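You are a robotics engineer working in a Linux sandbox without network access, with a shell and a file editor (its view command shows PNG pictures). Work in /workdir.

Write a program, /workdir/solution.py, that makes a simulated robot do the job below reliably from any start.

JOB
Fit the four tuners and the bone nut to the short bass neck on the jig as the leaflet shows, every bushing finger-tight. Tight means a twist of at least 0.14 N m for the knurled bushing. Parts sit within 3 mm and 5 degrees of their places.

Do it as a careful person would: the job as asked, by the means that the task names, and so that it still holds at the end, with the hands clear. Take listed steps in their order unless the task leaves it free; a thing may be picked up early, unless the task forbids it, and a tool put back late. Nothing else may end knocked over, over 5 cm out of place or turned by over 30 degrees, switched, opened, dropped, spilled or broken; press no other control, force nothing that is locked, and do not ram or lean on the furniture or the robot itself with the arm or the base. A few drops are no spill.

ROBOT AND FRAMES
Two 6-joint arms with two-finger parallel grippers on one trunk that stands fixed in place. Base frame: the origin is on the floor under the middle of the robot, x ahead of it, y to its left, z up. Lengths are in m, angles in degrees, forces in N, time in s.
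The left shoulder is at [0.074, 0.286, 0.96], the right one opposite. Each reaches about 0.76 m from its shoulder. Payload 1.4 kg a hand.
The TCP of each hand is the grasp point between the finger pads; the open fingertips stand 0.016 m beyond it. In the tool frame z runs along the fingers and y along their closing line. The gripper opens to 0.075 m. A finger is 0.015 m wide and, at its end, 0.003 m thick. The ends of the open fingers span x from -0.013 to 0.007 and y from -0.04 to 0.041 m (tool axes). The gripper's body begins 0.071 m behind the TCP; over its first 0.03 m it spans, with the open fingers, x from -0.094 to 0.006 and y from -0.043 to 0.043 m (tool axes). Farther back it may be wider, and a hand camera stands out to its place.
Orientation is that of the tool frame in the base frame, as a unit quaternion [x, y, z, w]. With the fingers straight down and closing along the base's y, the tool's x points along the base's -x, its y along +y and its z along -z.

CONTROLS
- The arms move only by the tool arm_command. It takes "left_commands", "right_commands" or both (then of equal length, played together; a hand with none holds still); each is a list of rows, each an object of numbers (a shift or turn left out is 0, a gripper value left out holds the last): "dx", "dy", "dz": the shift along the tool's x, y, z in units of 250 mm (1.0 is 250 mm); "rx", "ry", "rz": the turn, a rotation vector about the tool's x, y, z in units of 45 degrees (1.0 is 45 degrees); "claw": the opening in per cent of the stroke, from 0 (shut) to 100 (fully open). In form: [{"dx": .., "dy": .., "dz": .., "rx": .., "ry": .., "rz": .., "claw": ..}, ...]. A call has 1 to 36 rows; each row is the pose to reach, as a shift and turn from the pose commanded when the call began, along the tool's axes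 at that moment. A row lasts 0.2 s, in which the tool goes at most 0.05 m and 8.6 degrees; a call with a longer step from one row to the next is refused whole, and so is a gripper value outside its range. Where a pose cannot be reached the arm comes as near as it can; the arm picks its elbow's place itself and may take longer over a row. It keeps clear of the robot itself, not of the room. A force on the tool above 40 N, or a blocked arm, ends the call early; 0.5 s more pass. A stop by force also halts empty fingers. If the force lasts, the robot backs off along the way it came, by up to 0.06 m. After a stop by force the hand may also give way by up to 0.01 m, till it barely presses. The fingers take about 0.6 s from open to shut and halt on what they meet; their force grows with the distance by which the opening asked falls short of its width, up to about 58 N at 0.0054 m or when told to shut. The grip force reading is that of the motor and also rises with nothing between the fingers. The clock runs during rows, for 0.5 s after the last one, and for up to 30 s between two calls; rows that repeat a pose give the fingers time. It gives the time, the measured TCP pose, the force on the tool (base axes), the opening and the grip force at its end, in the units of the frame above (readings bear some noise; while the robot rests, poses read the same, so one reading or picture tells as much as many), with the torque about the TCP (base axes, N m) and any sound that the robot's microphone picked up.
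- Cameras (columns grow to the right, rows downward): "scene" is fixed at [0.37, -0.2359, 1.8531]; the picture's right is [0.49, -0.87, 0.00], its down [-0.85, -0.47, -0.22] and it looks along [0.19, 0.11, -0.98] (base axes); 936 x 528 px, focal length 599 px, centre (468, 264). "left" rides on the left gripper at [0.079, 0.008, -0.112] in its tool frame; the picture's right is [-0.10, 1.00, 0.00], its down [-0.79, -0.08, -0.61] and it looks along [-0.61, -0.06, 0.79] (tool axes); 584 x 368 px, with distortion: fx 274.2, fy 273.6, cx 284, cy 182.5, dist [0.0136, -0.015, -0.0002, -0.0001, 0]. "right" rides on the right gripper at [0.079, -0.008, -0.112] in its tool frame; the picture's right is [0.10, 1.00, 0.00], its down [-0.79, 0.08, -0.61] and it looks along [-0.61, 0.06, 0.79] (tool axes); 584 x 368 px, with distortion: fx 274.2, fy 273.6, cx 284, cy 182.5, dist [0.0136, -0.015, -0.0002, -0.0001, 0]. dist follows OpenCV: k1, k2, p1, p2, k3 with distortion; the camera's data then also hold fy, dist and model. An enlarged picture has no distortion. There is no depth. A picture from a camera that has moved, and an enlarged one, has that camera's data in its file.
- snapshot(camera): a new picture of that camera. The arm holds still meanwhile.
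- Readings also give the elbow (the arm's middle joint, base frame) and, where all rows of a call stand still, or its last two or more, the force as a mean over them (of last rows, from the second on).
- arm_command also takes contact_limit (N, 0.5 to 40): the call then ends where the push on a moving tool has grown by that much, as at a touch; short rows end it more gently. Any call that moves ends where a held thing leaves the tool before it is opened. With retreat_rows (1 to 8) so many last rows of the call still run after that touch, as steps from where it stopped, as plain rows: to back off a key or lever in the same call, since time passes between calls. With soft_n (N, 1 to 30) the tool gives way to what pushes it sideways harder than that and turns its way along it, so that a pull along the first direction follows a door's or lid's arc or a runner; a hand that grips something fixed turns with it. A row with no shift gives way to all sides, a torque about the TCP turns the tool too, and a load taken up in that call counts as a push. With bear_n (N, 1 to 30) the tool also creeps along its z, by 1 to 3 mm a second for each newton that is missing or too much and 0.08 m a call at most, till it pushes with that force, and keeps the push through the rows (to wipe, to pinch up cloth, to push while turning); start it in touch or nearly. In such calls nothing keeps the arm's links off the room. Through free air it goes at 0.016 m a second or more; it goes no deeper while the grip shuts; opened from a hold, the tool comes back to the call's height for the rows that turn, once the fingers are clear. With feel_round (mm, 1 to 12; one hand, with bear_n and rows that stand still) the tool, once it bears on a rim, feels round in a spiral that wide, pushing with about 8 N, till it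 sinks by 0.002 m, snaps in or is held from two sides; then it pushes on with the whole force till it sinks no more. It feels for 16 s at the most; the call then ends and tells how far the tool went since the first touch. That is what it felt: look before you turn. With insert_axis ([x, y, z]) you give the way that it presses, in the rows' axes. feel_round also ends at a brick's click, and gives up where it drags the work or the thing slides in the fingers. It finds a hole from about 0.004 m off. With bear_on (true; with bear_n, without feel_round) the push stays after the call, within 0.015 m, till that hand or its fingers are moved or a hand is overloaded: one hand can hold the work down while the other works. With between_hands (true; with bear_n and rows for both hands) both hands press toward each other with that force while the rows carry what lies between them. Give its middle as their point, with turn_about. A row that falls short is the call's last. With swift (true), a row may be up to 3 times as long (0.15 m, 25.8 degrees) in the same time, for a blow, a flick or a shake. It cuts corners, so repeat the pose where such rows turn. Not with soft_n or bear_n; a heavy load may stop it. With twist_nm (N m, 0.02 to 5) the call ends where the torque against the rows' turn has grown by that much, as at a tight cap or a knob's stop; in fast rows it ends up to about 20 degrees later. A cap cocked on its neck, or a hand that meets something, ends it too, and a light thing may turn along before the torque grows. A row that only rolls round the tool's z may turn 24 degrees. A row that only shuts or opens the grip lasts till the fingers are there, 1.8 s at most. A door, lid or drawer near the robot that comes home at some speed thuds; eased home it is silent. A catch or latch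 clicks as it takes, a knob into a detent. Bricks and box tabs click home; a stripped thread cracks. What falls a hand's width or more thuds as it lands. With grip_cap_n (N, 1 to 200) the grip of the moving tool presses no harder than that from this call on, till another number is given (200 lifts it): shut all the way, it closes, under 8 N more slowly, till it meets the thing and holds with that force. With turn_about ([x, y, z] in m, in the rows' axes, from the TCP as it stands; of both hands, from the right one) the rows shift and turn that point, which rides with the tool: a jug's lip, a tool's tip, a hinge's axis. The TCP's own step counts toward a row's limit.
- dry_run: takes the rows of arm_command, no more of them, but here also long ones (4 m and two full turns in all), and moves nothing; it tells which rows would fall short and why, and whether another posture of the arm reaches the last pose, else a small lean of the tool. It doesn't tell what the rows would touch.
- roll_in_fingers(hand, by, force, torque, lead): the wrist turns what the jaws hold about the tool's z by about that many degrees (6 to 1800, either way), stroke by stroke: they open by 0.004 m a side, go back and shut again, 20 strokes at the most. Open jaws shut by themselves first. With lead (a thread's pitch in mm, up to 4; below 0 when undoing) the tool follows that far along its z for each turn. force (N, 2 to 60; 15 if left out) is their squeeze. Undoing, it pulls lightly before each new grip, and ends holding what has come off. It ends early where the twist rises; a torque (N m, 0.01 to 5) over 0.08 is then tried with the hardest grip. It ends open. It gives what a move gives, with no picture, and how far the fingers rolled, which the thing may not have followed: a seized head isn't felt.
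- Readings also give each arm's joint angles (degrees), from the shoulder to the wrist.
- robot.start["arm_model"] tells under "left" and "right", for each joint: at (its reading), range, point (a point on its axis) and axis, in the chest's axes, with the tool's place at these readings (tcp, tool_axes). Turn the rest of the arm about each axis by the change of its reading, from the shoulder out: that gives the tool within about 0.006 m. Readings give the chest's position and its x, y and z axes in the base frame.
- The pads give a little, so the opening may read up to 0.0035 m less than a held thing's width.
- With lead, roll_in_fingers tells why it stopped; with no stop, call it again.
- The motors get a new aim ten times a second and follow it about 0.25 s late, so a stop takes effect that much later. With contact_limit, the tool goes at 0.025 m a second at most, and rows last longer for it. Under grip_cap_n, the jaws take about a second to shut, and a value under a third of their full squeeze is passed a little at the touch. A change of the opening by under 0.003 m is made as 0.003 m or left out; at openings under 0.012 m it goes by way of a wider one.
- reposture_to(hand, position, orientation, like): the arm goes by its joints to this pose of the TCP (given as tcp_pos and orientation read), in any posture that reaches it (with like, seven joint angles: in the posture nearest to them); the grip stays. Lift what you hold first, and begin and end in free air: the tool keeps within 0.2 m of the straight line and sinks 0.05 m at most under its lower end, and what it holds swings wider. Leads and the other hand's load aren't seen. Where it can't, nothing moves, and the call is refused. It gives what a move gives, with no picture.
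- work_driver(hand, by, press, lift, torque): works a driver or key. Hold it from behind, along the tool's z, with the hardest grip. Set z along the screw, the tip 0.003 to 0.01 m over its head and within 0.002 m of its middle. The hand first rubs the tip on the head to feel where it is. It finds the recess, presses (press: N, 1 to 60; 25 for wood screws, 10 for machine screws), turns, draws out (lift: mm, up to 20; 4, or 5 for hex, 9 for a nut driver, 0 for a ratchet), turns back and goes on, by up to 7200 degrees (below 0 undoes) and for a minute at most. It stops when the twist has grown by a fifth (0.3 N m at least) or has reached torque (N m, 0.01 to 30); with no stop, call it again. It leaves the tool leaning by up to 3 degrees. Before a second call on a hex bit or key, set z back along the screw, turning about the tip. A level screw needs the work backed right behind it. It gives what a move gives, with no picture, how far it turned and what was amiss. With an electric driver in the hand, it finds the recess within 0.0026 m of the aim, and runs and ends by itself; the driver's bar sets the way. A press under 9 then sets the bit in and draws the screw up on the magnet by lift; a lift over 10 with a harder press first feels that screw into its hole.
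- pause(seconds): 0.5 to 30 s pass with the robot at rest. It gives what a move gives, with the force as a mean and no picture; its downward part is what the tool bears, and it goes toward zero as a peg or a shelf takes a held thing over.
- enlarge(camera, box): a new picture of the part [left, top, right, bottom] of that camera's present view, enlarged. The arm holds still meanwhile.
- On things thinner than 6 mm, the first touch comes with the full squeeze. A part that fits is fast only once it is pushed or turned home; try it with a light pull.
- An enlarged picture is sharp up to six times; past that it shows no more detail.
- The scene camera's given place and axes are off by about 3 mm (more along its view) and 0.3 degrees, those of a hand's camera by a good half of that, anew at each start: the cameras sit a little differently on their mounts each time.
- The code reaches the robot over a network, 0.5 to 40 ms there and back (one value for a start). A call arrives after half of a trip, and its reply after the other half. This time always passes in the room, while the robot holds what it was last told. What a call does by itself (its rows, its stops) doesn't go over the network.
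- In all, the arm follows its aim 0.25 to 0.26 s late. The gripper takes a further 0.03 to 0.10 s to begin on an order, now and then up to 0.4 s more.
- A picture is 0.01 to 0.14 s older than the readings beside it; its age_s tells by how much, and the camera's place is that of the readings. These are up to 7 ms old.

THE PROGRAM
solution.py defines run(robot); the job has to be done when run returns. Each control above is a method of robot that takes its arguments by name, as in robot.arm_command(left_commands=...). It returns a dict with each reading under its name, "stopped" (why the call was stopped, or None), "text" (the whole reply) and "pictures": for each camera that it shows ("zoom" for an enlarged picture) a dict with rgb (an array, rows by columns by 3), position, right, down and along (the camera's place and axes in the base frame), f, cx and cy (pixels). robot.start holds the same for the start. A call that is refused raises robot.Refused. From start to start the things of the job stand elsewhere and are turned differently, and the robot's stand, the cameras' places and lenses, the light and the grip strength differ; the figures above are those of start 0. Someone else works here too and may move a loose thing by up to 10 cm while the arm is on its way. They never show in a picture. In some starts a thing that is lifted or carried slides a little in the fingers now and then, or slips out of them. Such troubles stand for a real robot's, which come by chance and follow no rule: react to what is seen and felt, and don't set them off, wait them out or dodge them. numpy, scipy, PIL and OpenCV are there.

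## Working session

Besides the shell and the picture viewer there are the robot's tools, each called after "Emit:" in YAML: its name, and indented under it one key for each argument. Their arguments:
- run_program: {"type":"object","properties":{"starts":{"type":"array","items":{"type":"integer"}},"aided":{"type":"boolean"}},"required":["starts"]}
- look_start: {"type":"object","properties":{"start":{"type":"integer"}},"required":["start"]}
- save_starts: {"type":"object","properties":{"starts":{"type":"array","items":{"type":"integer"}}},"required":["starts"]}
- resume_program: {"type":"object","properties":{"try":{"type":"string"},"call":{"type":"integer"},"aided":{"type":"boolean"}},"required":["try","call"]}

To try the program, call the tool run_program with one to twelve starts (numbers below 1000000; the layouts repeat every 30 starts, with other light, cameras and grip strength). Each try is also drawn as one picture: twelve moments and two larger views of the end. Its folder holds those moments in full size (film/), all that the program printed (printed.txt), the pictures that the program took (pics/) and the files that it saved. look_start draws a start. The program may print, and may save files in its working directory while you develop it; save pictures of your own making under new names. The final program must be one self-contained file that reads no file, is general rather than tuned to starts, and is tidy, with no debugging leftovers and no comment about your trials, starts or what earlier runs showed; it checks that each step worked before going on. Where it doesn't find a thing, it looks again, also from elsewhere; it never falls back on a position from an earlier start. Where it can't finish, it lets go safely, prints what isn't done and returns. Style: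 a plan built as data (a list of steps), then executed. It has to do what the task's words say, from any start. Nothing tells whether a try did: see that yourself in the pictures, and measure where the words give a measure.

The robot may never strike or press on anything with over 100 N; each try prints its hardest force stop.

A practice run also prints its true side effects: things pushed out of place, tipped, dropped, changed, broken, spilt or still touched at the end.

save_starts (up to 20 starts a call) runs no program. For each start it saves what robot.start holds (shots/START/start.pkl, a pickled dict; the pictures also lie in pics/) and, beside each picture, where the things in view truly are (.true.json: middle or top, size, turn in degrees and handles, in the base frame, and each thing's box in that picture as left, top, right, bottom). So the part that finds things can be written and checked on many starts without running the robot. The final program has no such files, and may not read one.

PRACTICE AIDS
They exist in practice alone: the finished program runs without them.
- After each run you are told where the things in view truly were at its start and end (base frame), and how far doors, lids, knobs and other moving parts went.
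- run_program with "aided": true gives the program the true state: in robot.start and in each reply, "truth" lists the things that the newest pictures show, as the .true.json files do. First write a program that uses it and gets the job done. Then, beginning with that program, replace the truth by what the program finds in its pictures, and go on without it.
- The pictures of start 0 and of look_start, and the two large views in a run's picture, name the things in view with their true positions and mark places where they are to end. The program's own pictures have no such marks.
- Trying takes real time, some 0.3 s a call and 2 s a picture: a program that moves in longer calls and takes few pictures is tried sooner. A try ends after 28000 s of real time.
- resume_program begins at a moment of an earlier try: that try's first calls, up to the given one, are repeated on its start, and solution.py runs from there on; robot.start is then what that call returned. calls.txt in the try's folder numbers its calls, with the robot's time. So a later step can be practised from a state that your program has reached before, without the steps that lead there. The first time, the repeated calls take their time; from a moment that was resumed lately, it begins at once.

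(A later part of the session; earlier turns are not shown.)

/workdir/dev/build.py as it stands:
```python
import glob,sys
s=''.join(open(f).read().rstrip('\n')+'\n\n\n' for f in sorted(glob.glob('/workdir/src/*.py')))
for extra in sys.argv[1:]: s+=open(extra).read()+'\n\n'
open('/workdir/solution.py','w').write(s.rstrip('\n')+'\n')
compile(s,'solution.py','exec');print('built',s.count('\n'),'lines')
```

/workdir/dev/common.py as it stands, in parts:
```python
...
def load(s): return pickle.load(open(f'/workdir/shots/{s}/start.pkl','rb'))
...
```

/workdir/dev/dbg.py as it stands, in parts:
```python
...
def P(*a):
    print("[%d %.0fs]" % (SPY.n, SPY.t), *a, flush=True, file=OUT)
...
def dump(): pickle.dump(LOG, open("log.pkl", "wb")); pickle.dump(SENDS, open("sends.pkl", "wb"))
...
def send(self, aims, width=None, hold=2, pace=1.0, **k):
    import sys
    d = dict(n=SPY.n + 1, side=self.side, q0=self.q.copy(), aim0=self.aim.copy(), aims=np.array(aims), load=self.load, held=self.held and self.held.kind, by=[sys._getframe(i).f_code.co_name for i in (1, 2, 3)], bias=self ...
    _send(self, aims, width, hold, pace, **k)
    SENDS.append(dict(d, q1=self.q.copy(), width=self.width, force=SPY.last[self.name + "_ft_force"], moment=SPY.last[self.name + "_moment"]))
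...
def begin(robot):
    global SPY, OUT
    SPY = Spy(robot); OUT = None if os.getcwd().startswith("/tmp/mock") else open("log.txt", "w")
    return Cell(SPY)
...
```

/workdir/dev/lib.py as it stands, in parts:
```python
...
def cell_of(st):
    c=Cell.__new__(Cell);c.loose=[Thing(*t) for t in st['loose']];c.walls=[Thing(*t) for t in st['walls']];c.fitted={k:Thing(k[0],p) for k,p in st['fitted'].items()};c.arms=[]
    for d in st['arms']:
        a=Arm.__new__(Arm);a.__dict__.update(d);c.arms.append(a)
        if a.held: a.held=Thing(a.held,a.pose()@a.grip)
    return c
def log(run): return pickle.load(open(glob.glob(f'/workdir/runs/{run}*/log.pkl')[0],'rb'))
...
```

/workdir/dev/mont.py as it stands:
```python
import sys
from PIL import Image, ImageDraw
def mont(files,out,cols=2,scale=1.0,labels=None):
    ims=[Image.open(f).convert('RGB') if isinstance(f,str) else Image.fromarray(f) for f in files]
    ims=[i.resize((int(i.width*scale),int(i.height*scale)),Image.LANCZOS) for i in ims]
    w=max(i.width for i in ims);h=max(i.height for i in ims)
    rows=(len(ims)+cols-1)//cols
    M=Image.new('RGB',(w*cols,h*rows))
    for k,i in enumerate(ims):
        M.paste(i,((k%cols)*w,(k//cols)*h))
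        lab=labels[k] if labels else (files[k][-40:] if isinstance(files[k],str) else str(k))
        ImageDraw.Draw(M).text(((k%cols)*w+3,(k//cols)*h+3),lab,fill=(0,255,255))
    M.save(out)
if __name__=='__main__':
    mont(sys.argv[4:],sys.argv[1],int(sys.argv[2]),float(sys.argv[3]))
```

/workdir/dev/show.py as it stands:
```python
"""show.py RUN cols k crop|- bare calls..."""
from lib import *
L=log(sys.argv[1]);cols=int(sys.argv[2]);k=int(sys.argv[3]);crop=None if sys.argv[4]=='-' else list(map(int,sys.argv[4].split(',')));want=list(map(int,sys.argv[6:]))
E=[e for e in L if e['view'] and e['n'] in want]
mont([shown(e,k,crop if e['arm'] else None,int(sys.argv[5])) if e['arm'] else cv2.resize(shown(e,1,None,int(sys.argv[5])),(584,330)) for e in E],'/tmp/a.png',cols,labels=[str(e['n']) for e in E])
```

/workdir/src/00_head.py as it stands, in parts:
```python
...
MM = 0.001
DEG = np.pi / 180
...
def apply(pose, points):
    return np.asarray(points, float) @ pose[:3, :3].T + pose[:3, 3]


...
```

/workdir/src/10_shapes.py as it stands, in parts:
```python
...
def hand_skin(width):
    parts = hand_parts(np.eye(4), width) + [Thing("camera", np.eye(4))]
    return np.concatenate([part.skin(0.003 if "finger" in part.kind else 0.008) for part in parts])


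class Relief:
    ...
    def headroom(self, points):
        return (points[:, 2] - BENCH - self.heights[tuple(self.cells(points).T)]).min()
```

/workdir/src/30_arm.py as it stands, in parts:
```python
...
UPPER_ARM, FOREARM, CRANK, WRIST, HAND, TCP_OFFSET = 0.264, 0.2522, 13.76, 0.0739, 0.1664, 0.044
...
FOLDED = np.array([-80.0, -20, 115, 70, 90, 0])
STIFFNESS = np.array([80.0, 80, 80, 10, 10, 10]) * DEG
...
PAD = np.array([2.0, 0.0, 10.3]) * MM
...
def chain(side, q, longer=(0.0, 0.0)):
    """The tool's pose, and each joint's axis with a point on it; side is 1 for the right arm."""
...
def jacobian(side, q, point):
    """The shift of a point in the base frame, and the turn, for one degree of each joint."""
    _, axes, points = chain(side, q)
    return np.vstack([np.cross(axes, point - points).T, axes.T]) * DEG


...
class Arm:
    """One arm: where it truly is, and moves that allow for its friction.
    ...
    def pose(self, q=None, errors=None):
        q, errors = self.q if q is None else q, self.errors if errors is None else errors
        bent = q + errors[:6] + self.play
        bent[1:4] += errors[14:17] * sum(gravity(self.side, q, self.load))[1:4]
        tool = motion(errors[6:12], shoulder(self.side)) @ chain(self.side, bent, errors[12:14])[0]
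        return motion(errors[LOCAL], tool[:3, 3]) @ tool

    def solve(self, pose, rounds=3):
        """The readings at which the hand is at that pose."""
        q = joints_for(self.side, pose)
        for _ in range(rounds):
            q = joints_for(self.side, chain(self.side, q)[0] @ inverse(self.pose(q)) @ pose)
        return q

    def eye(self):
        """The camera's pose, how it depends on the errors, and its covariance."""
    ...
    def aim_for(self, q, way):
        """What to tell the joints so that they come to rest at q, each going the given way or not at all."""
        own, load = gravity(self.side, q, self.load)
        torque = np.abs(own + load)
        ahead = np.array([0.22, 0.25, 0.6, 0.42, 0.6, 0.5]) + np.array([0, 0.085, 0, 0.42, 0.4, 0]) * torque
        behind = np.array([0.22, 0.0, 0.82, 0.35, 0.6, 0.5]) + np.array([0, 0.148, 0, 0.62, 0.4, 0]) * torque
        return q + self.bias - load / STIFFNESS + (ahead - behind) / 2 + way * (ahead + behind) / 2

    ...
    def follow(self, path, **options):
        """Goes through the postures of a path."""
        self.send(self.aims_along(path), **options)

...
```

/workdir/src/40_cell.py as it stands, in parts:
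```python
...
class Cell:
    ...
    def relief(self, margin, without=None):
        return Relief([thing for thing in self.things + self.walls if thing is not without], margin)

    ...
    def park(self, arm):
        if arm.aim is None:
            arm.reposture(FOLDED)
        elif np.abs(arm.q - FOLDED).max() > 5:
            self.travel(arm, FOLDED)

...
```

Emit:
resume_program:
  try: "018_start1"
  call: 366

```text
start 1: the program ran to its end; ended at 912 s after 156 calls; force stops 0; side effects: knurled bushing is still touched; picture: runs/020_start1/film.png
truly, at the start (base frame, m): short bass neck middle [0.529, 0.241, 0.754], turned -92.0 degrees; bone nut middle [0.488, -0.161, 0.745], turned 88.0 degrees; bass tuner middle [0.425, 0.506, 0.766], turned 176.0 degrees; washer middle [0.435, 0.116, 0.756], turned -90.0 degrees; bass tuner middle [0.426, 0.393, 0.766], turned -111.0 degrees; washer middle [0.436, 0.068, 0.756], turned -90.0 degrees; bass tuner middle [0.42, 0.318, 0.766], turned -69.0 degrees; washer middle [0.436, 0.02, 0.756], turned -90.0 degrees; bass tuner middle [0.416, 0.21, 0.766], turned 90.0 degrees; washer middle [0.436, -0.028, 0.756], turned -90.0 degrees; knurled bushing middle [0.407, -0.254, 0.744], turned 35.0 degrees; knurled bushing middle [0.504, -0.098, 0.744], turned -122.0 degrees; knurled bushing middle [0.375, -0.091, 0.744], turned 75.0 degrees; knurled bushing middle [0.642, -0.244, 0.744], turned 43.0 degrees; washer rest middle [0.436, 0.016, 0.747], turned -90.0 degrees; valve middle [0.518, -0.445, 0.793], turned -90.0 degrees
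truly, at the end (base frame, m): short bass neck middle [0.644, 0.151, 0.779], turned -90.0 degrees; bone nut middle [0.488, -0.161, 0.745], turned 88.0 degrees; bass tuner middle [0.68, 0.28, 0.784], turned -90.0 degrees; washer middle [0.66, 0.414, 0.787], turned 55.0 degrees; bass tuner middle [0.68, 0.414, 0.784], turned -92.0 degrees; washer middle [0.661, 0.37, 0.787], turned -48.0 degrees; bass tuner middle [0.68, 0.37, 0.784], turned -90.0 degrees; washer middle [0.661, 0.325, 0.787], turned -60.0 degrees; bass tuner middle [0.68, 0.325, 0.784], turned -90.0 degrees; washer middle [0.661, 0.28, 0.787], turned -59.0 degrees; knurled bushing middle [0.407, -0.254, 0.744], turned 35.0 degrees; knurled bushing middle [0.66, 0.415, 0.792], turned -139.0 degrees; knurled bushing middle [0.375, -0.091, 0.744], turned 75.0 degrees; knurled bushing middle [0.642, -0.244, 0.744], turned 43.0 degrees; tuner leaflet middle [0.86, 0.233, 0.873], turned -86.0 degrees; washer rest middle [0.439, 0.018, 0.747], turned -90.0 degrees
Traceback (most recent call last):
  File "solution.py", line 1622, in run
    arm.follow(path, width=0.0133, wait=2, pace=0.8, grip_cap_n=20)
    ~~~~~~~~~~^^^^^^^^^^^^^^^^^^^^^^^^^^^^^^^^^^^^^^^^^^^^^^^^^^^^^
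  File "solution.py", line 776, in follow
    self.send(self.aims_along(path), **options)
    ~~~~~~~~~^^^^^^^^^^^^^^^^^^^^^^^^^^^^^^^^^^
  File "solution.py", line 1518, in send
    _send(self, aims, width, hold, pace, **k)
    ~~~~~^^^^^^^^^^^^^^^^^^^^^^^^^^^^^^^^^^^^
  File "solution.py", line 754, in send
    raise Setback(f"the {self.name} arm was stopped: {reply['stopped']}")
<run_path>.Setback: the left arm was stopped: stopped in row 12 (left hand): the held thing left the tool; the commanded pose is now the measured one
```

```bash
cd /workdir; grep "STROKE\|refit\|!" runs/020_start1/log.txt | sed 's/  */ /g; s/\[ /[/g; s/refit bushing.*q/q/' | cut -c1-170 | awk '/STROKE/{print prev, $0; next} {prev=$4" z"$NF} /!/{print}' | cut -c1-190; grep settle runs/020_start1/log.txt | sed 's/  */ /g; s/\[ /[/g' | head -14
```

```text
0.62 z53.6] [372 494s] STROKE 0 w 19.5 miss [1.7 -1.9 0.4 -0.6 -1. -0.7] lag [0.1 0.9 -0.1 -0.5 -1.7 -0.8] F [-4.3, -1.4, -0.4] M [0.0, -0.03, 0.1]
0.48 z53.2] [383 516s] STROKE 1 w 13.5 miss [-12.9 -5.1 -11.3 -2. 3.1 -0.1] lag [-0.4 0.3 2.5 1.2 -1.2 -0.1] F [2.3, -1.1, 1.3] M [-0.01, -0.02, 0.07]
0.64 z53.2] [388 530s] STROKE 2 w 20.0 miss [-0.3 -1. -4.3 -0.1 -0.3 -0.6] lag [-0. 1.3 -0.4 -0.1 -1. -1.1] F [-4.5, -2.3, 1.1] M [0.03, 0.01, 0.08]
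0.45 z53.1] [392 544s] STROKE 3 w 20.0 miss [0.2 -2.8 -2.5 -0.6 -0.5 -0.8] lag [-0.1 1.2 -0.5 -0.1 -1.6 -0.9] F [-4.5, -0.7, 0.5] M [0.01, 0.04, 0.04]
0.40 z52.9] [397 559s] STROKE 4 w 19.8 miss [-0.5 -1.8 -1.6 -0.4 -0.3 -0.7] lag [-0. 1.3 -0.6 0.2 -1.2 -1. ] F [-4.0, -1.6, -0.1] M [-0.02, 0.07, 0.07]
0.60 z52.6] [400 572s] STROKE 5 w 19.8 miss [-1.6 -1.2 -2.7 -0.6 -0.1 -0.7] lag [-0.1 1.4 -0.9 0.6 -1.3 -1.1] F [-4.9, -1.4, 1.8] M [0.01, 0.04, 0.07]
0.49 z52.2] [408 590s] STROKE 6 w 20.0 miss [0.3 -3. -1.3 -0.5 -0.4 -1. ] lag [-0.1 2. -2.2 1.1 -1.5 -1.3] F [-4.7, -2.0, 0.9] M [-0.01, 0.09, 0.11]
0.63 z51.9] [413 605s] STROKE 7 w 20.0 miss [-0.2 -2.2 -0.2 -0.5 -0.6 -0.9] lag [-0. 1. -0.3 0.1 -1.5 -1.2] F [-0.6, 0.5, 0.4] M [0.0, 0.02, 0.06]
0.43 z51.6] [417 618s] STROKE 8 w 19.5 miss [-0.1 -1.5 -1.3 -0.5 -0.6 -0.6] lag [-0.1 0.4 1. -0.9 -1.6 -0.8] F [-4.0, -2.0, 1.4] M [0.01, 0.0, 0.04]
0.41 z51.3] [423 634s] STROKE 9 w 19.8 miss [-0.8 -1.9 -0.3 -0.7 -0.3 -0.7] lag [-0.1 1.1 -0.6 0.3 -1.4 -0.9] F [-4.6, -1.5, 0.7] M [0.03, -0.02, 0.08]
0.50 z51.1] [429 650s] STROKE 10 w 20.0 miss [0.6 -2. 2.2 -0.7 -0.8 -0.7] lag [-0. 0.9 -0.3 -0. -1.6 -0.9] F [-3.7, -1.8, 0.2] M [0.02, 0.0, 0.02]
0.76 z50.8] [432 663s] STROKE 11 w 19.8 miss [-1.4 -0.2 -3.2 -0.2 -0.2 -0.7] lag [-0.1 1.5 -1. 0.7 -1. -1.4] F [-4.6, -2.3, 2.0] M [-0.01, 0.09, 0.09]
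0.62 z50.5] [436 678s] STROKE 12 w 19.8 miss [-0.4 -1.4 -0.8 -0.7 -0.1 -0.6] lag [-0.1 2.3 -3. 1.9 -1.5 -0.9] F [-3.9, -2.6, 0.4] M [0.02, 0.05, 0.08]
0.65 z50.1] [439 690s] STROKE 13 w 19.8 miss [-1.3 -1.3 -1.7 -0.7 -0.3 -0.4] lag [-0.1 0.3 1.5 -1. -1.4 -0.7] F [-5.0, -2.2, 0.5] M [-0.01, -0.03, 0.05]
0.59 z49.8] [449 711s] STROKE 14 w 20.0 miss [-0.8 -1.5 -1. -0.7 -0.5 -0.8] lag [-0.2 1.1 -0.5 0. -1.6 -1.3] F [-4.4, -2.2, 0.4] M [-0.01, 0.04, 0.07]
0.54 z49.4] [453 725s] STROKE 15 w 19.8 miss [-0.1 -1.8 -0.4 -0.5 -0.4 -0.7] lag [-0.1 1.3 -1.1 0.2 -1.4 -1.1] F [-4.1, -1.7, 0.7] M [0.02, 0.04, 0.03]
0.59 z49.1] [458 740s] STROKE 16 w 19.8 miss [-1. -0.9 0.3 -0.6 -0.3 -0.7] lag [-0.2 1.4 -1.4 0.9 -1.4 -1.3] F [-2.4, -0.6, -0.2] M [-0.05, -0.01, 0.05]
0.70 z48.8] [465 757s] STROKE 17 w 20.0 miss [-1.2 -1.6 0.8 -0.8 -0.2 -0.9] lag [-0.1 1.7 -2.3 1.5 -1.6 -1.3] F [-2.7, -1.4, 0.0] M [0.02, 0.12, 0.04]
0.59 z48.4] [469 771s] STROKE 18 w 20.0 miss [0.2 -2.3 -0.1 -0.8 -0.6 -0.8] lag [-0.1 1.3 -1.1 0.1 -1.7 -1.1] F [-4.8, -1.1, 0.8] M [0.01, 0.06, 0.06]
0.63 z48.2] [474 786s] STROKE 19 w 19.8 miss [-0.3 -2. -0.7 -0.5 -0.2 -0.7] lag [-0. 1.7 -2. 0.9 -1.4 -1.2] F [-4.9, -1.0, -0.8] M [-0.05, 0.09, 0.07]
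0.66 z47.9] [478 800s] STROKE 20 w 20.0 miss [-4.1 2. -0.8 -1.1 0.4 -0.4] lag [-0.6 1.8 -2.4 2. -1.7 -1.3] F [-4.3, -2.9, -0.4] M [-0.02, 0.03, 0.12]
0.73 z47.7] [484 816s] STROKE 21 w 20.0 miss [-4.4 1.9 -1.2 -1. 0.2 -0.5] lag [-0.6 1. -0.8 1. -1.7 -1.5] F [-3.3, -1.2, 0.1] M [0.01, 0.04, 0.19]
0.69 z47.7] [492 834s] STROKE 22 w 20.0 miss [-2.7 -0.2 -1.2 -0.8 -0. -0.7] lag [-0.3 1.3 -1.4 1.2 -1.8 -1.4] F [-3.6, -2.6, 0.5] M [-0.06, 0.02, 0.15]
0.64 z47.7] [497 848s] STROKE 23 w 20.0 miss [-3.7 0.8 -0.2 -0.8 -0.1 -0.7] lag [-0.4 0.6 0.1 0.7 -1.7 -1.5] F [-3.2, -2.8, 0.7] M [-0.02, 0.07, 0.15]
0.65 z47.7] [501 862s] STROKE 24 w 20.0 miss [-4.3 1.7 -1.1 -1. 0.4 -0.2] lag [-0.5 0.8 -0.3 0.7 -1.5 -0.9] F [-3.9, -3.0, -0.8] M [-0.01, 0.0, 0.17]
0.68 z47.7] [507 879s] STROKE 25 w 19.8 miss [-5.3 2.2 -1.6 -0.9 0.5 -0.2] lag [-0.6 0.7 0.3 0.6 -1.4 -1. ] F [-3.6, -1.6, -0.2] M [0.0, 0.02, 0.16]
0.75 z47.8] [511 892s] STROKE 26 w 19.8 miss [-5.4 2.5 -0.9 -1. 0.7 -0.1] lag [-0.6 1.2 -1. 1.6 -1.3 -0.9] F [-3.2, -3.4, -0.5] M [0.06, 0.02, 0.13]
[522 912s] ! stopped in row 12 (left hand): the held thing left the tool; the commanded pose is now the measured one []
[369 485s] settle [-0.7 2.4 -0.1 0.9 0. 0.7]
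[371 487s] settle [0.7 2.1 -0. 1. -0.5 0.6]
[382 509s] settle [-2.3 -0.8 -2.9 0.3 0.3 0.1] -> [-3.6 0.1 -7. 0.6 0.1 -0.7] 8 steps FAILED
[387 524s] settle [-1.9 -2.9 -3.2 0.5 0.5 0.1] -> [0.2 -0.4 -0.6 0.6 -0.3 0. ] 2 steps 
[391 538s] settle [-2.2 -2.3 -2.8 0.2 0.7 0.1] -> [1.1 -1.1 -1.6 0.6 -0.2 0.3] 1 steps 
[396 553s] settle [-1.4 -2.9 -3.1 0.3 0.4 -0.2] -> [-0.5 -0.1 -1.8 0.8 0.2 -0.2] 2 steps 
[399 565s] settle [-1.7 -1.8 -1.5 0.2 0.5 0.1]
[407 584s] settle [-2.4 -2.2 -3.3 0.2 0.6 0. ] -> [-1.6 0.8 -1.8 0.9 0.1 -0.2] 5 steps 
[412 599s] settle [-1.3 -1.7 -2. 0.2 0.7 0. ] -> [-0. 0.8 0.2 0.2 -0. 0.1] 2 steps 
[416 612s] settle [-2.3 -2.1 -3.3 0.2 0.4 -0.2] -> [0.3 -1.1 -2. 0.7 -0.3 -0.1] 1 steps 
[422 628s] settle [-3.2 -1.4 -5.3 0.2 0.7 0. ] -> [-1.1 -0.5 -1.1 0.5 -0.2 -0.1] 3 steps 
[428 644s] settle [-2.1 -2.4 -2.9 0.5 0.7 -0. ] -> [-0.3 1.4 0.1 0.3 0.1 0.1] 3 steps 
[431 657s] settle [-1.3 -1.9 -2. 0.4 0.4 -0.1]
[435 671s] settle [-1.6 -2.6 -2. 0. 0.4 -0.1] -> [-0.6 -1.4 -1. 0.6 0. 0.2] 1 steps 
```

```bash
cd /workdir/dev; cat > t30.py <<'EOF'
from lib import *
S=pickle.load(open(glob.glob('../runs/020*/sends.pkl')[0],'rb'))
L=log('020');c=cell_of(L[1]['state']);a=c.arms[0];b=c.fitted['bushing',0]
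rel=c.relief(0.0,b)
for d in S:
    if 373<=d['n']<=383 or d['n']>=512:
        T=a.pose(d['q1']);sk=apply(T,hand_skin(.034));cam=hand_skin(.034)[:,2]<-.06
        print(d['n'],d['by'][0][:4],'daim',(d['aims'][-1]-d['aim0']).round(1),'dq',(d['q1']-d['q0']).round(1),'pad',((apply(T,PAD)-b.place)/MM).round(1),'cam %.0f fing %.0f'%(rel.headroom(sk[cam])/MM,rel.headroom(sk[~cam])/MM),d['force'])
print(S[3]['q1'],S[4]['q1'])
st=[d for d in S if d['by'][0]=='follow' and d['pace']==0.8]
W=[]
for d in st:
    J=jacobian(-1,d['q1'],apply(chain(-1,d['q1'])[0],PAD))/DEG
    W.append(np.linalg.solve(J.T,STIFFNESS*(d['aims'][-1]-d['q1'])))
W=np.array(W);print(W[2:20].mean(0),W[2:20].std(0));print(W[20:].mean(0),W[20:].std(0))
EOF
python t30.py; python show.py 020 3 1 - 0 374 513 514
```

```text
373 foll daim [ 19.3  -6.9  14.7 -11.7  93.6 110.8] dq [ 19.2  -7.   14.8 -12.7  91.  109.4] pad [ 2.2  0.4 10.5] cam 12 fing 12 [-6.2, 0.5, 0.4]
375 step daim [-0.1 -1.5 -0.1  1.1 -2.2  0.4] dq [-0.  -0.1 -1.3  2.  -0.4  0.7] pad [ 1.3 -0.6 15.5] cam 19 fing 17 [2.0, -0.3, 0.5]
376 step daim [-0.   2.4 -1.3  0.2  0.9  0.7] dq [-0.   0.1  0.2 -0.2  0.1  0.4] pad [ 1.5 -0.3 13.8] cam 17 fing 15 [-0.4, -0.4, 0.9]
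377 step daim [-0.   0.2  0.2 -0.2  0.1 -0.5] dq [ 0.   1.5 -0.9  0.2  0.  -0. ] pad [ 0.5 -0.5  3.5] cam 7 fing 5 [-4.7, 1.1, -0.4]
378 step daim [ 0.6 -1.  -0.9  0.2  2.4 -0. ] dq [ 0.4 -0.1 -1.   0.4  1.2 -0. ] pad [ 3.2 -1.9 11.6] cam 12 fing 13 [0.2, 0.1, 0.4]
379 step daim [-1.1 -0.1 -1.   2.1 -3.3 -0. ] dq [-0.3 -0.  -0.   0.9 -1.2  0. ] pad [ 0.7 -1.6  8.9] cam 13 fing 11 [-0.6, -1.1, -0.5]
380 step daim [-0.2 -0.  -0.  -0.8 -0.4 -1.1] dq [-0.2  0.  -0.4  0.3 -0.3 -0.4] pad [ 0.5 -0.3  9.8] cam 14 fing 12 [-3.1, -0.8, -0.4]
381 step daim [ 0.4  2.2 -0.4 -0.6  2.7  1.8] dq [ 0.1  0.7 -0.5 -0.6  0.6  0.6] pad [2.9 0.3 7.1] cam 10 fing 9 [1.2, -0.7, 0.4]
382 step daim [ 0.1 -1.5 -0.5  1.9  0.2  0.2] dq [-0.   0.1 -1.5  1.6  0.2  0. ] pad [ 2.9  1.  13.3] cam 16 fing 15 [-3.9, 0.3, 0.3]
383 foll daim [ -19.3    5.8   -9.5    6.9  -93.8 -112.3] dq [ -19.     5.   -10.8    5.5  -91.5 -111.4] pad [12.1  6.6 17.9] cam 62 fing -4 [2.3, -1.1, 1.3]
512 foll daim [ 19.4  -6.1  13.  -10.7  93.6 110.8] dq [ 18.4  -6.2  12.3  -9.5  91.  109.2] pad [3.1 1.9 6.5] cam 8 fing 8 [-5.3, -0.1, 0.6]
514 step daim [0.2 0.3 0.  0.6 0.2 0.2] dq [ 0.3 -0.   0.1  0.   0.5  0.3] pad [3.  0.  6.9] cam 7 fing 9 [-1.9, 1.4, 1.1]
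515 step daim [-0.2  0.2  0.1  0.2 -0.8 -0.6] dq [-0.1  0.4 -0.1  0.5 -0.1  0. ] pad [0.4 0.4 2.7] cam 4 fing 5 [-3.1, 1.1, 0.8]
516 step daim [-0.6 -1.9 -0.1  0.2 -1.7  0. ] dq [-0.2 -0.1 -0.6  1.1 -0.6 -0.1] pad [-0.9  1.5  4.4] cam 7 fing 6 [1.2, -0.3, 0.6]
517 step daim [ 0.3  2.  -0.6 -1.3  2.1  0.8] dq [ 0.1  0.2 -0.  -0.9  0.2  0.3] pad [2.4 1.  4.7] cam 7 fing 6 [-3.1, 1.1, 1.0]
518 step daim [ 0.6  0.2 -0.   1.5  0.5  0.2] dq [ 0.2  0.2 -0.  -0.   0.3  0.1] pad [ 2.2 -0.4  3.3] cam 5 fing 5 [-4.7, 1.5, 0.4]
519 step daim [-0.9 -1.9 -0.   0.4 -2.6 -0.6] dq [-0.3 -0.1 -0.2  0.6 -0.4 -0.1] pad [0.5 1.7 3.6] cam 6 fing 5 [-0.9, -1.0, -0.6]
520 step daim [-0.2 -0.1 -0.2  0.3 -0.4 -0.1] dq [-0.   0.  -0.6  0.9 -0.3  0.1] pad [0.  1.2 5.1] cam 9 fing 7 [-3.7, -0.9, -0.4]
521 step daim [ 0.5  2.1 -0.6 -0.3  2.3  1.2] dq [ 0.1  0.1  0.1 -0.2  0.1  0.4] pad [0.7 0.5 4.6] cam 8 fing 6 [-1.9, -0.7, 0.3]
[ -1.32  71.19  39.69  39.8  135.1   53.2 ] [ -1.35  71.1   38.4   41.8  134.71  53.9 ]
[ 60.91  31.93   3.65  -4.2   14.35 -11.97] [54.05 27.81  5.15  3.39 13.03 10.4 ]
[ 53.91  29.25   3.34  -3.78  12.86 -10.84] [40.64 20.31  3.43  2.46  9.7   7.67]
```

```bash
cd /workdir/dev; cat > t30.py <<'EOF'
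from lib import *
np.set_printoptions(precision=1)
S=pickle.load(open(glob.glob('../runs/020*/sends.pkl')[0],'rb'))
st=[d for d in S if d['by'][0]=='follow' and d['pace']==0.8]
for d in st[:16]: print(d['n'],'aim',d['aims'][-1][1:4],'q',d['q1'][1:4],'bias',d['bias'][1:4],'min elbow aim %.1f'%d['aims'][:,2].min())
print(st[5]['aims'][:,2])
for d in S:
    if 372<=d['n']<=396: print(d['n'],d['by'][0][:4],'lag',(d['aims'][-1]-d['q1'])[1:4],'dq',(d['q1']-d['q0'])[1:4],'q',d['q1'][1:4],'bias',d['bias'][1:4])
EOF
python t30.py
```

```text
372 aim [79.2 24.8 51.9] q [78.2 24.9 52.5] bias [-0.2 -0.1 -0.1] min elbow aim 24.8
383 aim [78.7 26.  51. ] q [78.4 23.5 49.8] bias [-0.2 -0.1 -0.3] min elbow aim 26.0
388 aim [78.7 25.8 51.1] q [77.4 26.2 51.2] bias [-0.2 -0.1 -0.3] min elbow aim 25.8
392 aim [78.7 25.7 51.2] q [77.5 26.2 51.3] bias [-0.2 -0.1 -0.2] min elbow aim 25.7
397 aim [78.9 25.7 51.1] q [77.6 26.3 50.9] bias [-0.2 -0.1 -0.3] min elbow aim 25.7
400 aim [78.9 25.5 51.2] q [77.5 26.4 50.6] bias [-0.2 -0.1 -0.3] min elbow aim 25.5
408 aim [79.1 25.5 51.2] q [77.1 27.7 50.1] bias [-0.2 -0.1 -0.2] min elbow aim 25.5
413 aim [79.1 25.3 51.3] q [78.2 25.6 51.2] bias [-0.2 -0.1 -0.2] min elbow aim 25.3
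417 aim [79.  25.4 51.3] q [78.7 24.4 52.2] bias [-0.2 -0.1 -0.2] min elbow aim 25.4
423 aim [79.1 25.5 51.1] q [78.  26.1 50.8] bias [-0.2 -0.1 -0.3] min elbow aim 25.5
429 aim [79.3 25.5 51.2] q [78.4 25.8 51.2] bias [-0.1 -0.1 -0.2] min elbow aim 25.5
432 aim [79.1 25.6 51.1] q [77.6 26.6 50.4] bias [-0.1 -0.1 -0.2] min elbow aim 25.6
436 aim [79.  25.9 51. ] q [76.7 28.9 49.1] bias [-0.1 -0.1 -0.1] min elbow aim 25.9
439 aim [79.  26.  50.9] q [78.8 24.5 51.9] bias [-0.1 -0.1 -0.1] min elbow aim 26.0
449 aim [78.9 26.1 50.5] q [77.8 26.6 50.5] bias [-0.3 -0.1 -0.5] min elbow aim 26.1
453 aim [78.9 26.2 50.3] q [77.7 27.3 50.1] bias [-0.3 -0.1 -0.5] min elbow aim 26.2
[44.3 53.4 61.9 68.3 73.2 77.  79.8 81.8 83.1 83.6 81.9 81.  79.3 76.8 73.3 68.9 63.1 55.5 44.9 41.9 25.5]
372 foll lag [ 0.9 -0.1 -0.5] dq [  7.2 -15.2  12. ] q [78.2 24.9 52.5] bias [-0.2 -0.1 -0.1]
373 foll lag [ 1.  -0.2  0.5] dq [ -7.   14.8 -12.7] q [71.2 39.7 39.8] bias [-0.2 -0.1 -0.1]
375 step lag [-0.4  1.  -0.4] dq [-0.1 -1.3  2. ] q [71.1 38.4 41.8] bias [-0.2 -0.1 -0.1]
376 step lag [ 1.9 -0.4 -0. ] dq [ 0.1  0.2 -0.2] q [71.2 38.6 41.6] bias [-0.2 -0.1 -0.2]
377 step lag [ 0.6  0.6 -0.4] dq [ 1.5 -0.9  0.2] q [72.7 37.7 41.7] bias [-0.  -0.1 -0.2]
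378 step lag [-0.3  0.7 -0.7] dq [-0.1 -1.   0.4] q [72.6 36.7 42.1] bias [-0.2 -0.1 -0.2]
379 step lag [-0.4 -0.2  0.6] dq [-0.  -0.   0.9] q [72.6 36.7 43. ] bias [-0.2 -0.1 -0.2]
380 step lag [-0.5  0.1 -0.6] dq [ 0.  -0.4  0.3] q [72.6 36.3 43.3] bias [-0.2 -0.1 -0.2]
381 step lag [ 1.   0.2 -0.5] dq [ 0.7 -0.5 -0.6] q [73.3 35.8 42.7] bias [-0.2 -0.1 -0.2]
382 step lag [-0.5  1.3 -0.2] dq [ 0.1 -1.5  1.6] q [73.4 34.3 44.3] bias [-0.2 -0.1 -0.1]
383 foll lag [0.3 2.5 1.2] dq [  5.  -10.8   5.5] q [78.4 23.5 49.8] bias [-0.2 -0.1 -0.3]
384 foll lag [ 1.3 -0.4  0.4] dq [ -7.5  16.8 -10.5] q [70.9 40.3 39.3] bias [-0.2 -0.1 -0.3]
386 step lag [ 1.1  0.5 -0.5] dq [ 0.6 -0.8  0.2] q [71.5 39.5 39.5] bias [-0.2 -0.1 -0.3]
387 step lag [-0.4 -0.3  0.4] dq [-0.1  0.   1.1] q [71.4 39.5 40.6] bias [-0.2 -0.1 -0.3]
388 foll lag [ 1.3 -0.4 -0.1] dq [  6.  -13.3  10.6] q [77.4 26.2 51.2] bias [-0.2 -0.1 -0.3]
389 foll lag [ 1.8 -1.7  1.6] dq [ -6.8  15.  -12.9] q [70.6 41.2 38.3] bias [-0.2 -0.1 -0.3]
391 step lag [-0.4 -0.2  0.6] dq [-0.1 -0.   1.2] q [70.5 41.2 39.5] bias [-0.2 -0.1 -0.3]
392 foll lag [ 1.2 -0.5 -0.1] dq [  7.  -15.   11.8] q [77.5 26.2 51.3] bias [-0.2 -0.1 -0.2]
393 foll lag [ 1.3 -0.5  0.3] dq [ -6.4  13.8 -11.6] q [71.1 40.  39.7] bias [-0.2 -0.1 -0.2]
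395 step lag [-0.4  0.1  0.2] dq [-0.1 -0.4  0.9] q [71.  39.6 40.6] bias [-0.2 -0.1 -0.2]
396 step lag [ 1.3 -0.2 -0.3] dq [ 0.4 -0.1 -0. ] q [71.4 39.5 40.6] bias [-0.2 -0.1 -0.3]
```

```bash
cd /workdir/dev; cat > t31.py <<'EOF'
from lib import *
np.set_printoptions(precision=1,sign=' ')
R=[]
for r in ('013','016','018','020'):
  for d in pickle.load(open(glob.glob(f'../runs/{r}*/sends.pkl')[0],'rb')):
    if d['by'][0]!='step': continue
    A=Arm.__new__(Arm);A.side=d['side'];A.load=d['load'];A.bias=d['bias']
    off=d['aims'][-1]-A.aim_for(d['q0'],0)
    if abs(off[2])<0.01: R.append((d['q0'][2]-CRANK,(d['q1']-d['q0']),d['aims'][-1]-d['aim0'],off,r,d['n']))
for lo,hi in ((0,20),(20,30),(30,45),(45,60),(60,130)):
    x=np.array([r[1][2] for r in R if lo<r[0]<=hi])
    if len(x): print(lo,hi,len(x),'rms %.2f mean %.2f'%(x.std(),x.mean()),'frac>0.25: %.2f'%(abs(x)>.25).mean())
for r in sorted([r for r in R if r[0]<45],key=lambda r:r[1][2])[:22]+sorted([r for r in R if r[0]<45],key=lambda r:r[1][2])[-14:]: print(r[4],r[5],'bend %.0f'%r[0],'dq',r[1],'daim',r[2])
EOF
python t31.py
```

```text
0 20 6 rms 1.32 mean -0.84 frac>0.25: 1.00
20 30 106 rms 0.50 mean -0.31 frac>0.25: 0.41
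30 45 11 rms 0.20 mean -0.10 frac>0.25: 0.18
60 130 21 rms 0.05 mean -0.03 frac>0.25: 0.00
018 260 bend 17 dq [ 0.   2.  -2.6  1.7 -0.  -0.1] daim [ 0.   2.2 -1.   2.2  0.  -0.7]
020 447 bend 24 dq [ 0.3  0.2 -2.4  1.7  1.1  0.7] daim [ 0.7 -0.9 -1.4  1.5  1.1  0.4]
018 253 bend 20 dq [-0.   3.6 -2.4  1.5 -1.5 -0.4] daim [-0.   3.6 -2.8  1.6 -2.3 -1.3]
016 200 bend 25 dq [ 0.  -0.  -2.   1.8 -0.3 -0. ] daim [-0.  -1.8 -0.6  1.5 -0.2  0.6]
020 482 bend 26 dq [ 0.4  1.5 -1.7  0.3  1.2  0.5] daim [ 0.6  2.4 -0.8 -0.6  2.9  1.3]
020 382 bend 22 dq [-0.   0.1 -1.5  1.6  0.2  0. ] daim [ 0.1 -1.5 -0.5  1.9  0.2  0.2]
020 446 bend 25 dq [ 0.1  1.6 -1.4  0.2  0.7  0.6] daim [ 0.4  2.4 -1.1 -0.2  2.7  1.7]
020 404 bend 26 dq [ 0.2  1.  -1.4  0.6  1.  -0.1] daim [ 0.5  2.1 -0.1 -1.1  2.8 -1.4]
020 375 bend 26 dq [-0.  -0.1 -1.3  2.  -0.4  0.7] daim [-0.1 -1.5 -0.1  1.1 -2.2  0.4]
018 236 bend 26 dq [ 0.   0.  -1.3  1.3 -0.   0. ] daim [ 0.1 -0.  -0.4  2.   0.  -0.5]
020 445 bend 26 dq [-0.3  0.  -1.1  1.2 -0.9  0. ] daim [-0.3  0.  -0.7  0.9 -1.2 -0.8]
020 421 bend 26 dq [-0.3 -0.  -1.   0.2 -1.5 -1.2] daim [-1.1 -1.9  0.  -0.6 -3.4 -2.1]
018 259 bend 18 dq [ 0.   0.1 -1.   0.1  0.   0.1] daim [ 0.  -1.2 -0.5 -1.4 -0.  -0.1]
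020 378 bend 24 dq [ 0.4 -0.1 -1.   0.4  1.2 -0. ] daim [ 0.6 -1.  -0.9  0.2  2.4 -0. ]
020 472 bend 26 dq [-0.  -0.1 -0.9  1.8 -0.5  0.9] daim [-0.2 -1.4 -0.5  1.4 -2.2  0.3]
020 377 bend 25 dq [ 0.   1.5 -0.9  0.2  0.  -0. ] daim [-0.   0.2  0.2 -0.2  0.1 -0.5]
020 464 bend 25 dq [ 0.4  1.2 -0.8  0.1  1.3  0.5] daim [ 1.   2.3 -0.7  0.   3.1  1.4]
020 481 bend 27 dq [-0.1  0.  -0.8  1.2 -1.  -0.4] daim [-0.3 -1.9  0.7  0.4 -2.7 -1.3]
020 422 bend 25 dq [ 0.3  1.  -0.8  1.   1.3  1.2] daim [ 1.   2.4 -1.   1.4  3.3  2.2]
020 386 bend 27 dq [ 0.2  0.6 -0.8  0.2  0.4 -0.4] daim [ 0.3  0.4  0.1 -0.7  0.4 -1.5]
020 443 bend 28 dq [ 0.3 -0.  -0.7  0.1  1.1  0.8] daim [ 0.3 -1.6 -0.2  0.2  1.2  1.3]
018 359 bend 34 dq [ 0.  -0.  -0.7 -0.1 -0.  -0.6] daim [ 0.1 -1.5 -0.1 -0.2  0.1 -0.2]
018 299 bend 26 dq [ 0.   0.   0.1 -0.  -0.1 -0.5] daim [-0.   1.8  0.1  1.6 -0.8 -1. ]
020 514 bend 26 dq [ 0.3 -0.   0.1  0.   0.5  0.3] daim [ 0.2  0.3  0.   0.6  0.2  0.2]
020 435 bend 27 dq [-0.  -0.1  0.1  0.4 -0.8 -0. ] daim [-0.3 -1.9  0.8  0.2 -2.4 -0.7]
020 495 bend 26 dq [ 0.1 -0.   0.1  0.3  0.   0.4] daim [ 0.2  0.5 -0.3  0.9  0.2  0.3]
018 288 bend 27 dq [-0.  -0.9  0.1  0.2  0.   0.8] daim [ 0.  -0.2 -0.2  0.4 -0.   1.1]
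013 43 bend 27 dq [-0.1 -0.1  0.1 -0.1  0.3  0.2] daim [-0.2 -1.7 -0.2 -0.2  0.2  1.2]
020 426 bend 27 dq [-0.1 -0.2  0.1  0.3 -1.  -0.4] daim [-0.4 -2.1  1.   0.2 -2.9 -1.4]
018 319 bend 25 dq [-0.1 -0.6  0.1 -1.3 -1.3 -0. ] daim [-0.4 -3.2 -0.3 -0.2 -1.7 -0. ]
020 491 bend 26 dq [-0.  -0.2  0.1 -0.  -0.4  0.4] daim [-0.  -1.8 -0.2  1.5 -1.2  1.8]
020 376 bend 25 dq [-0.   0.1  0.2 -0.2  0.1  0.4] daim [-0.   2.4 -1.3  0.2  0.9  0.7]
018 254 bend 17 dq [ 0.  -1.4  0.4 -0.1  0.1 -0.4] daim [-0.  -2.5 -2.4  1.3  0.7 -0.2]
018 323 bend 25 dq [ 0.  -0.   0.5  0.1 -0.   0.2] daim [-0.   0.   0.1  1.5  0.   1.5]
018 320 bend 25 dq [-0.   0.   0.7  0.1  0.1 -0.7] daim [-0.1  1.5  0.1  1.7  0.5 -1.3]
018 255 bend 18 dq [-0.1  0.2  0.9 -0.5 -0.   0.3] daim [ 0.   3.3  0.4 -1.1  0.1  1.3]
```

```bash
cd /workdir; cat > dev/e7.py <<'EOF'
def run(robot):
    cell = begin(robot)
    try:
        arm = cell.arms[0]
        for a in cell.arms: cell.park(a)
        for q0 in ([0, 66, 33, 42, 100, 10], [0, 66, 33, 42, 135, 50]):
            q0 = np.array(q0, float)
            arm.follow([np.r_[0, FOLDED[1:]], q0]); P("AT", arm.q, "lag", arm.aim - arm.q)
            def go(tag, off, rows=1):
                q, a0 = arm.q.copy(), arm.aim.copy(); a1 = arm.aim_for(arm.q, 0) + off
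                arm.send(list(np.linspace(a0, a1, rows + 1)[1:]))
                return "%s %+.1f%+.1f%+.1f|%+.1f" % (tag, *(arm.q - q)[1:4], (arm.aim - arm.q)[2])
            E = np.eye(6)
            P(*[go("c", 0 * E[0]) for _ in range(3)])
            for j, d, rows in ((3, .4, 1), (1, .8, 1), (4, .4, 1), (3, 1.8, 1), (3, 1.8, 6), (4, 2.0, 1), (5, 2.0, 1), (1, 2.2, 1), (1, 2.2, 6), (2, 1.6, 1), (2, 1.6, 6)):
                P("j%d %.1f rows %d" % (j, d, rows), *[go(" ", s * d * E[j], rows) for s in (1, -1, 1, -1, -1, 1)], "e %.1f" % arm.q[2])
    except Exception:
        traceback.print_exc()
    dump()
EOF
python dev/build.py dev/dbg.py dev/e7.py; cd dev; python -c "
from lib import *
print(chain(-1,np.array([0, 66, 33, 42, 100, 10.]))[0][:3,3],chain(-1,np.array([0, 66, 33, 42, 135, 50.]))[0][:3,3])"
```

```text
built 1623 lines
[0.69 0.32 0.88] [0.69 0.39 0.9 ]
```

```bash
cd /workdir; ls; wc -l src/*; ls dev; ls runs | tail -30
```

```text
dev
pics
runs
shots
solution.py
src
start0
   87 src/00_head.py
  221 src/10_shapes.py
  260 src/20_vision.py
  285 src/30_arm.py
  195 src/40_cell.py
  134 src/50_grips.py
  133 src/60_moves.py
  114 src/65_neck.py
   31 src/70_rings.py
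 1460 total
base.py
build.py
collect_old.py
common.py
dbg.py
e1.py
e2.py
e3.py
e4.py
e5.py
e6.py
e7.py
hdr.py
kin.py
layouts.pkl
lib.py
mklay.py
mock.py
mont.py
pshape.py
replay.py
show.py
t1.py
t10.py
t11.py
t12.py
t13.py
t14.py
t15.py
t16.py
t17.py
t18.py
t19.py
t2.py
t20.py
t21.py
t22.py
t23.py
t24.py
t25.py
t26.py
t27.py
t28.py
t29.py
t3.py
t30.py
t31.py
t4.py
t5.py
t6.py
t7.py
t8.py
t9.py
007_start3
007_start9
008_start14
008_start3
008_start9
009_start0
009_start1
009_start10
009_start11
009_start14
009_start2
009_start3
009_start4
009_start5
009_start6
009_start7
009_start8
010_start0
010_start1
011_start1
012_start0
012_start1
013_start1
014_start1
015_start0
016_start1
017_start1
018_start1
019_start1
020_start1
```

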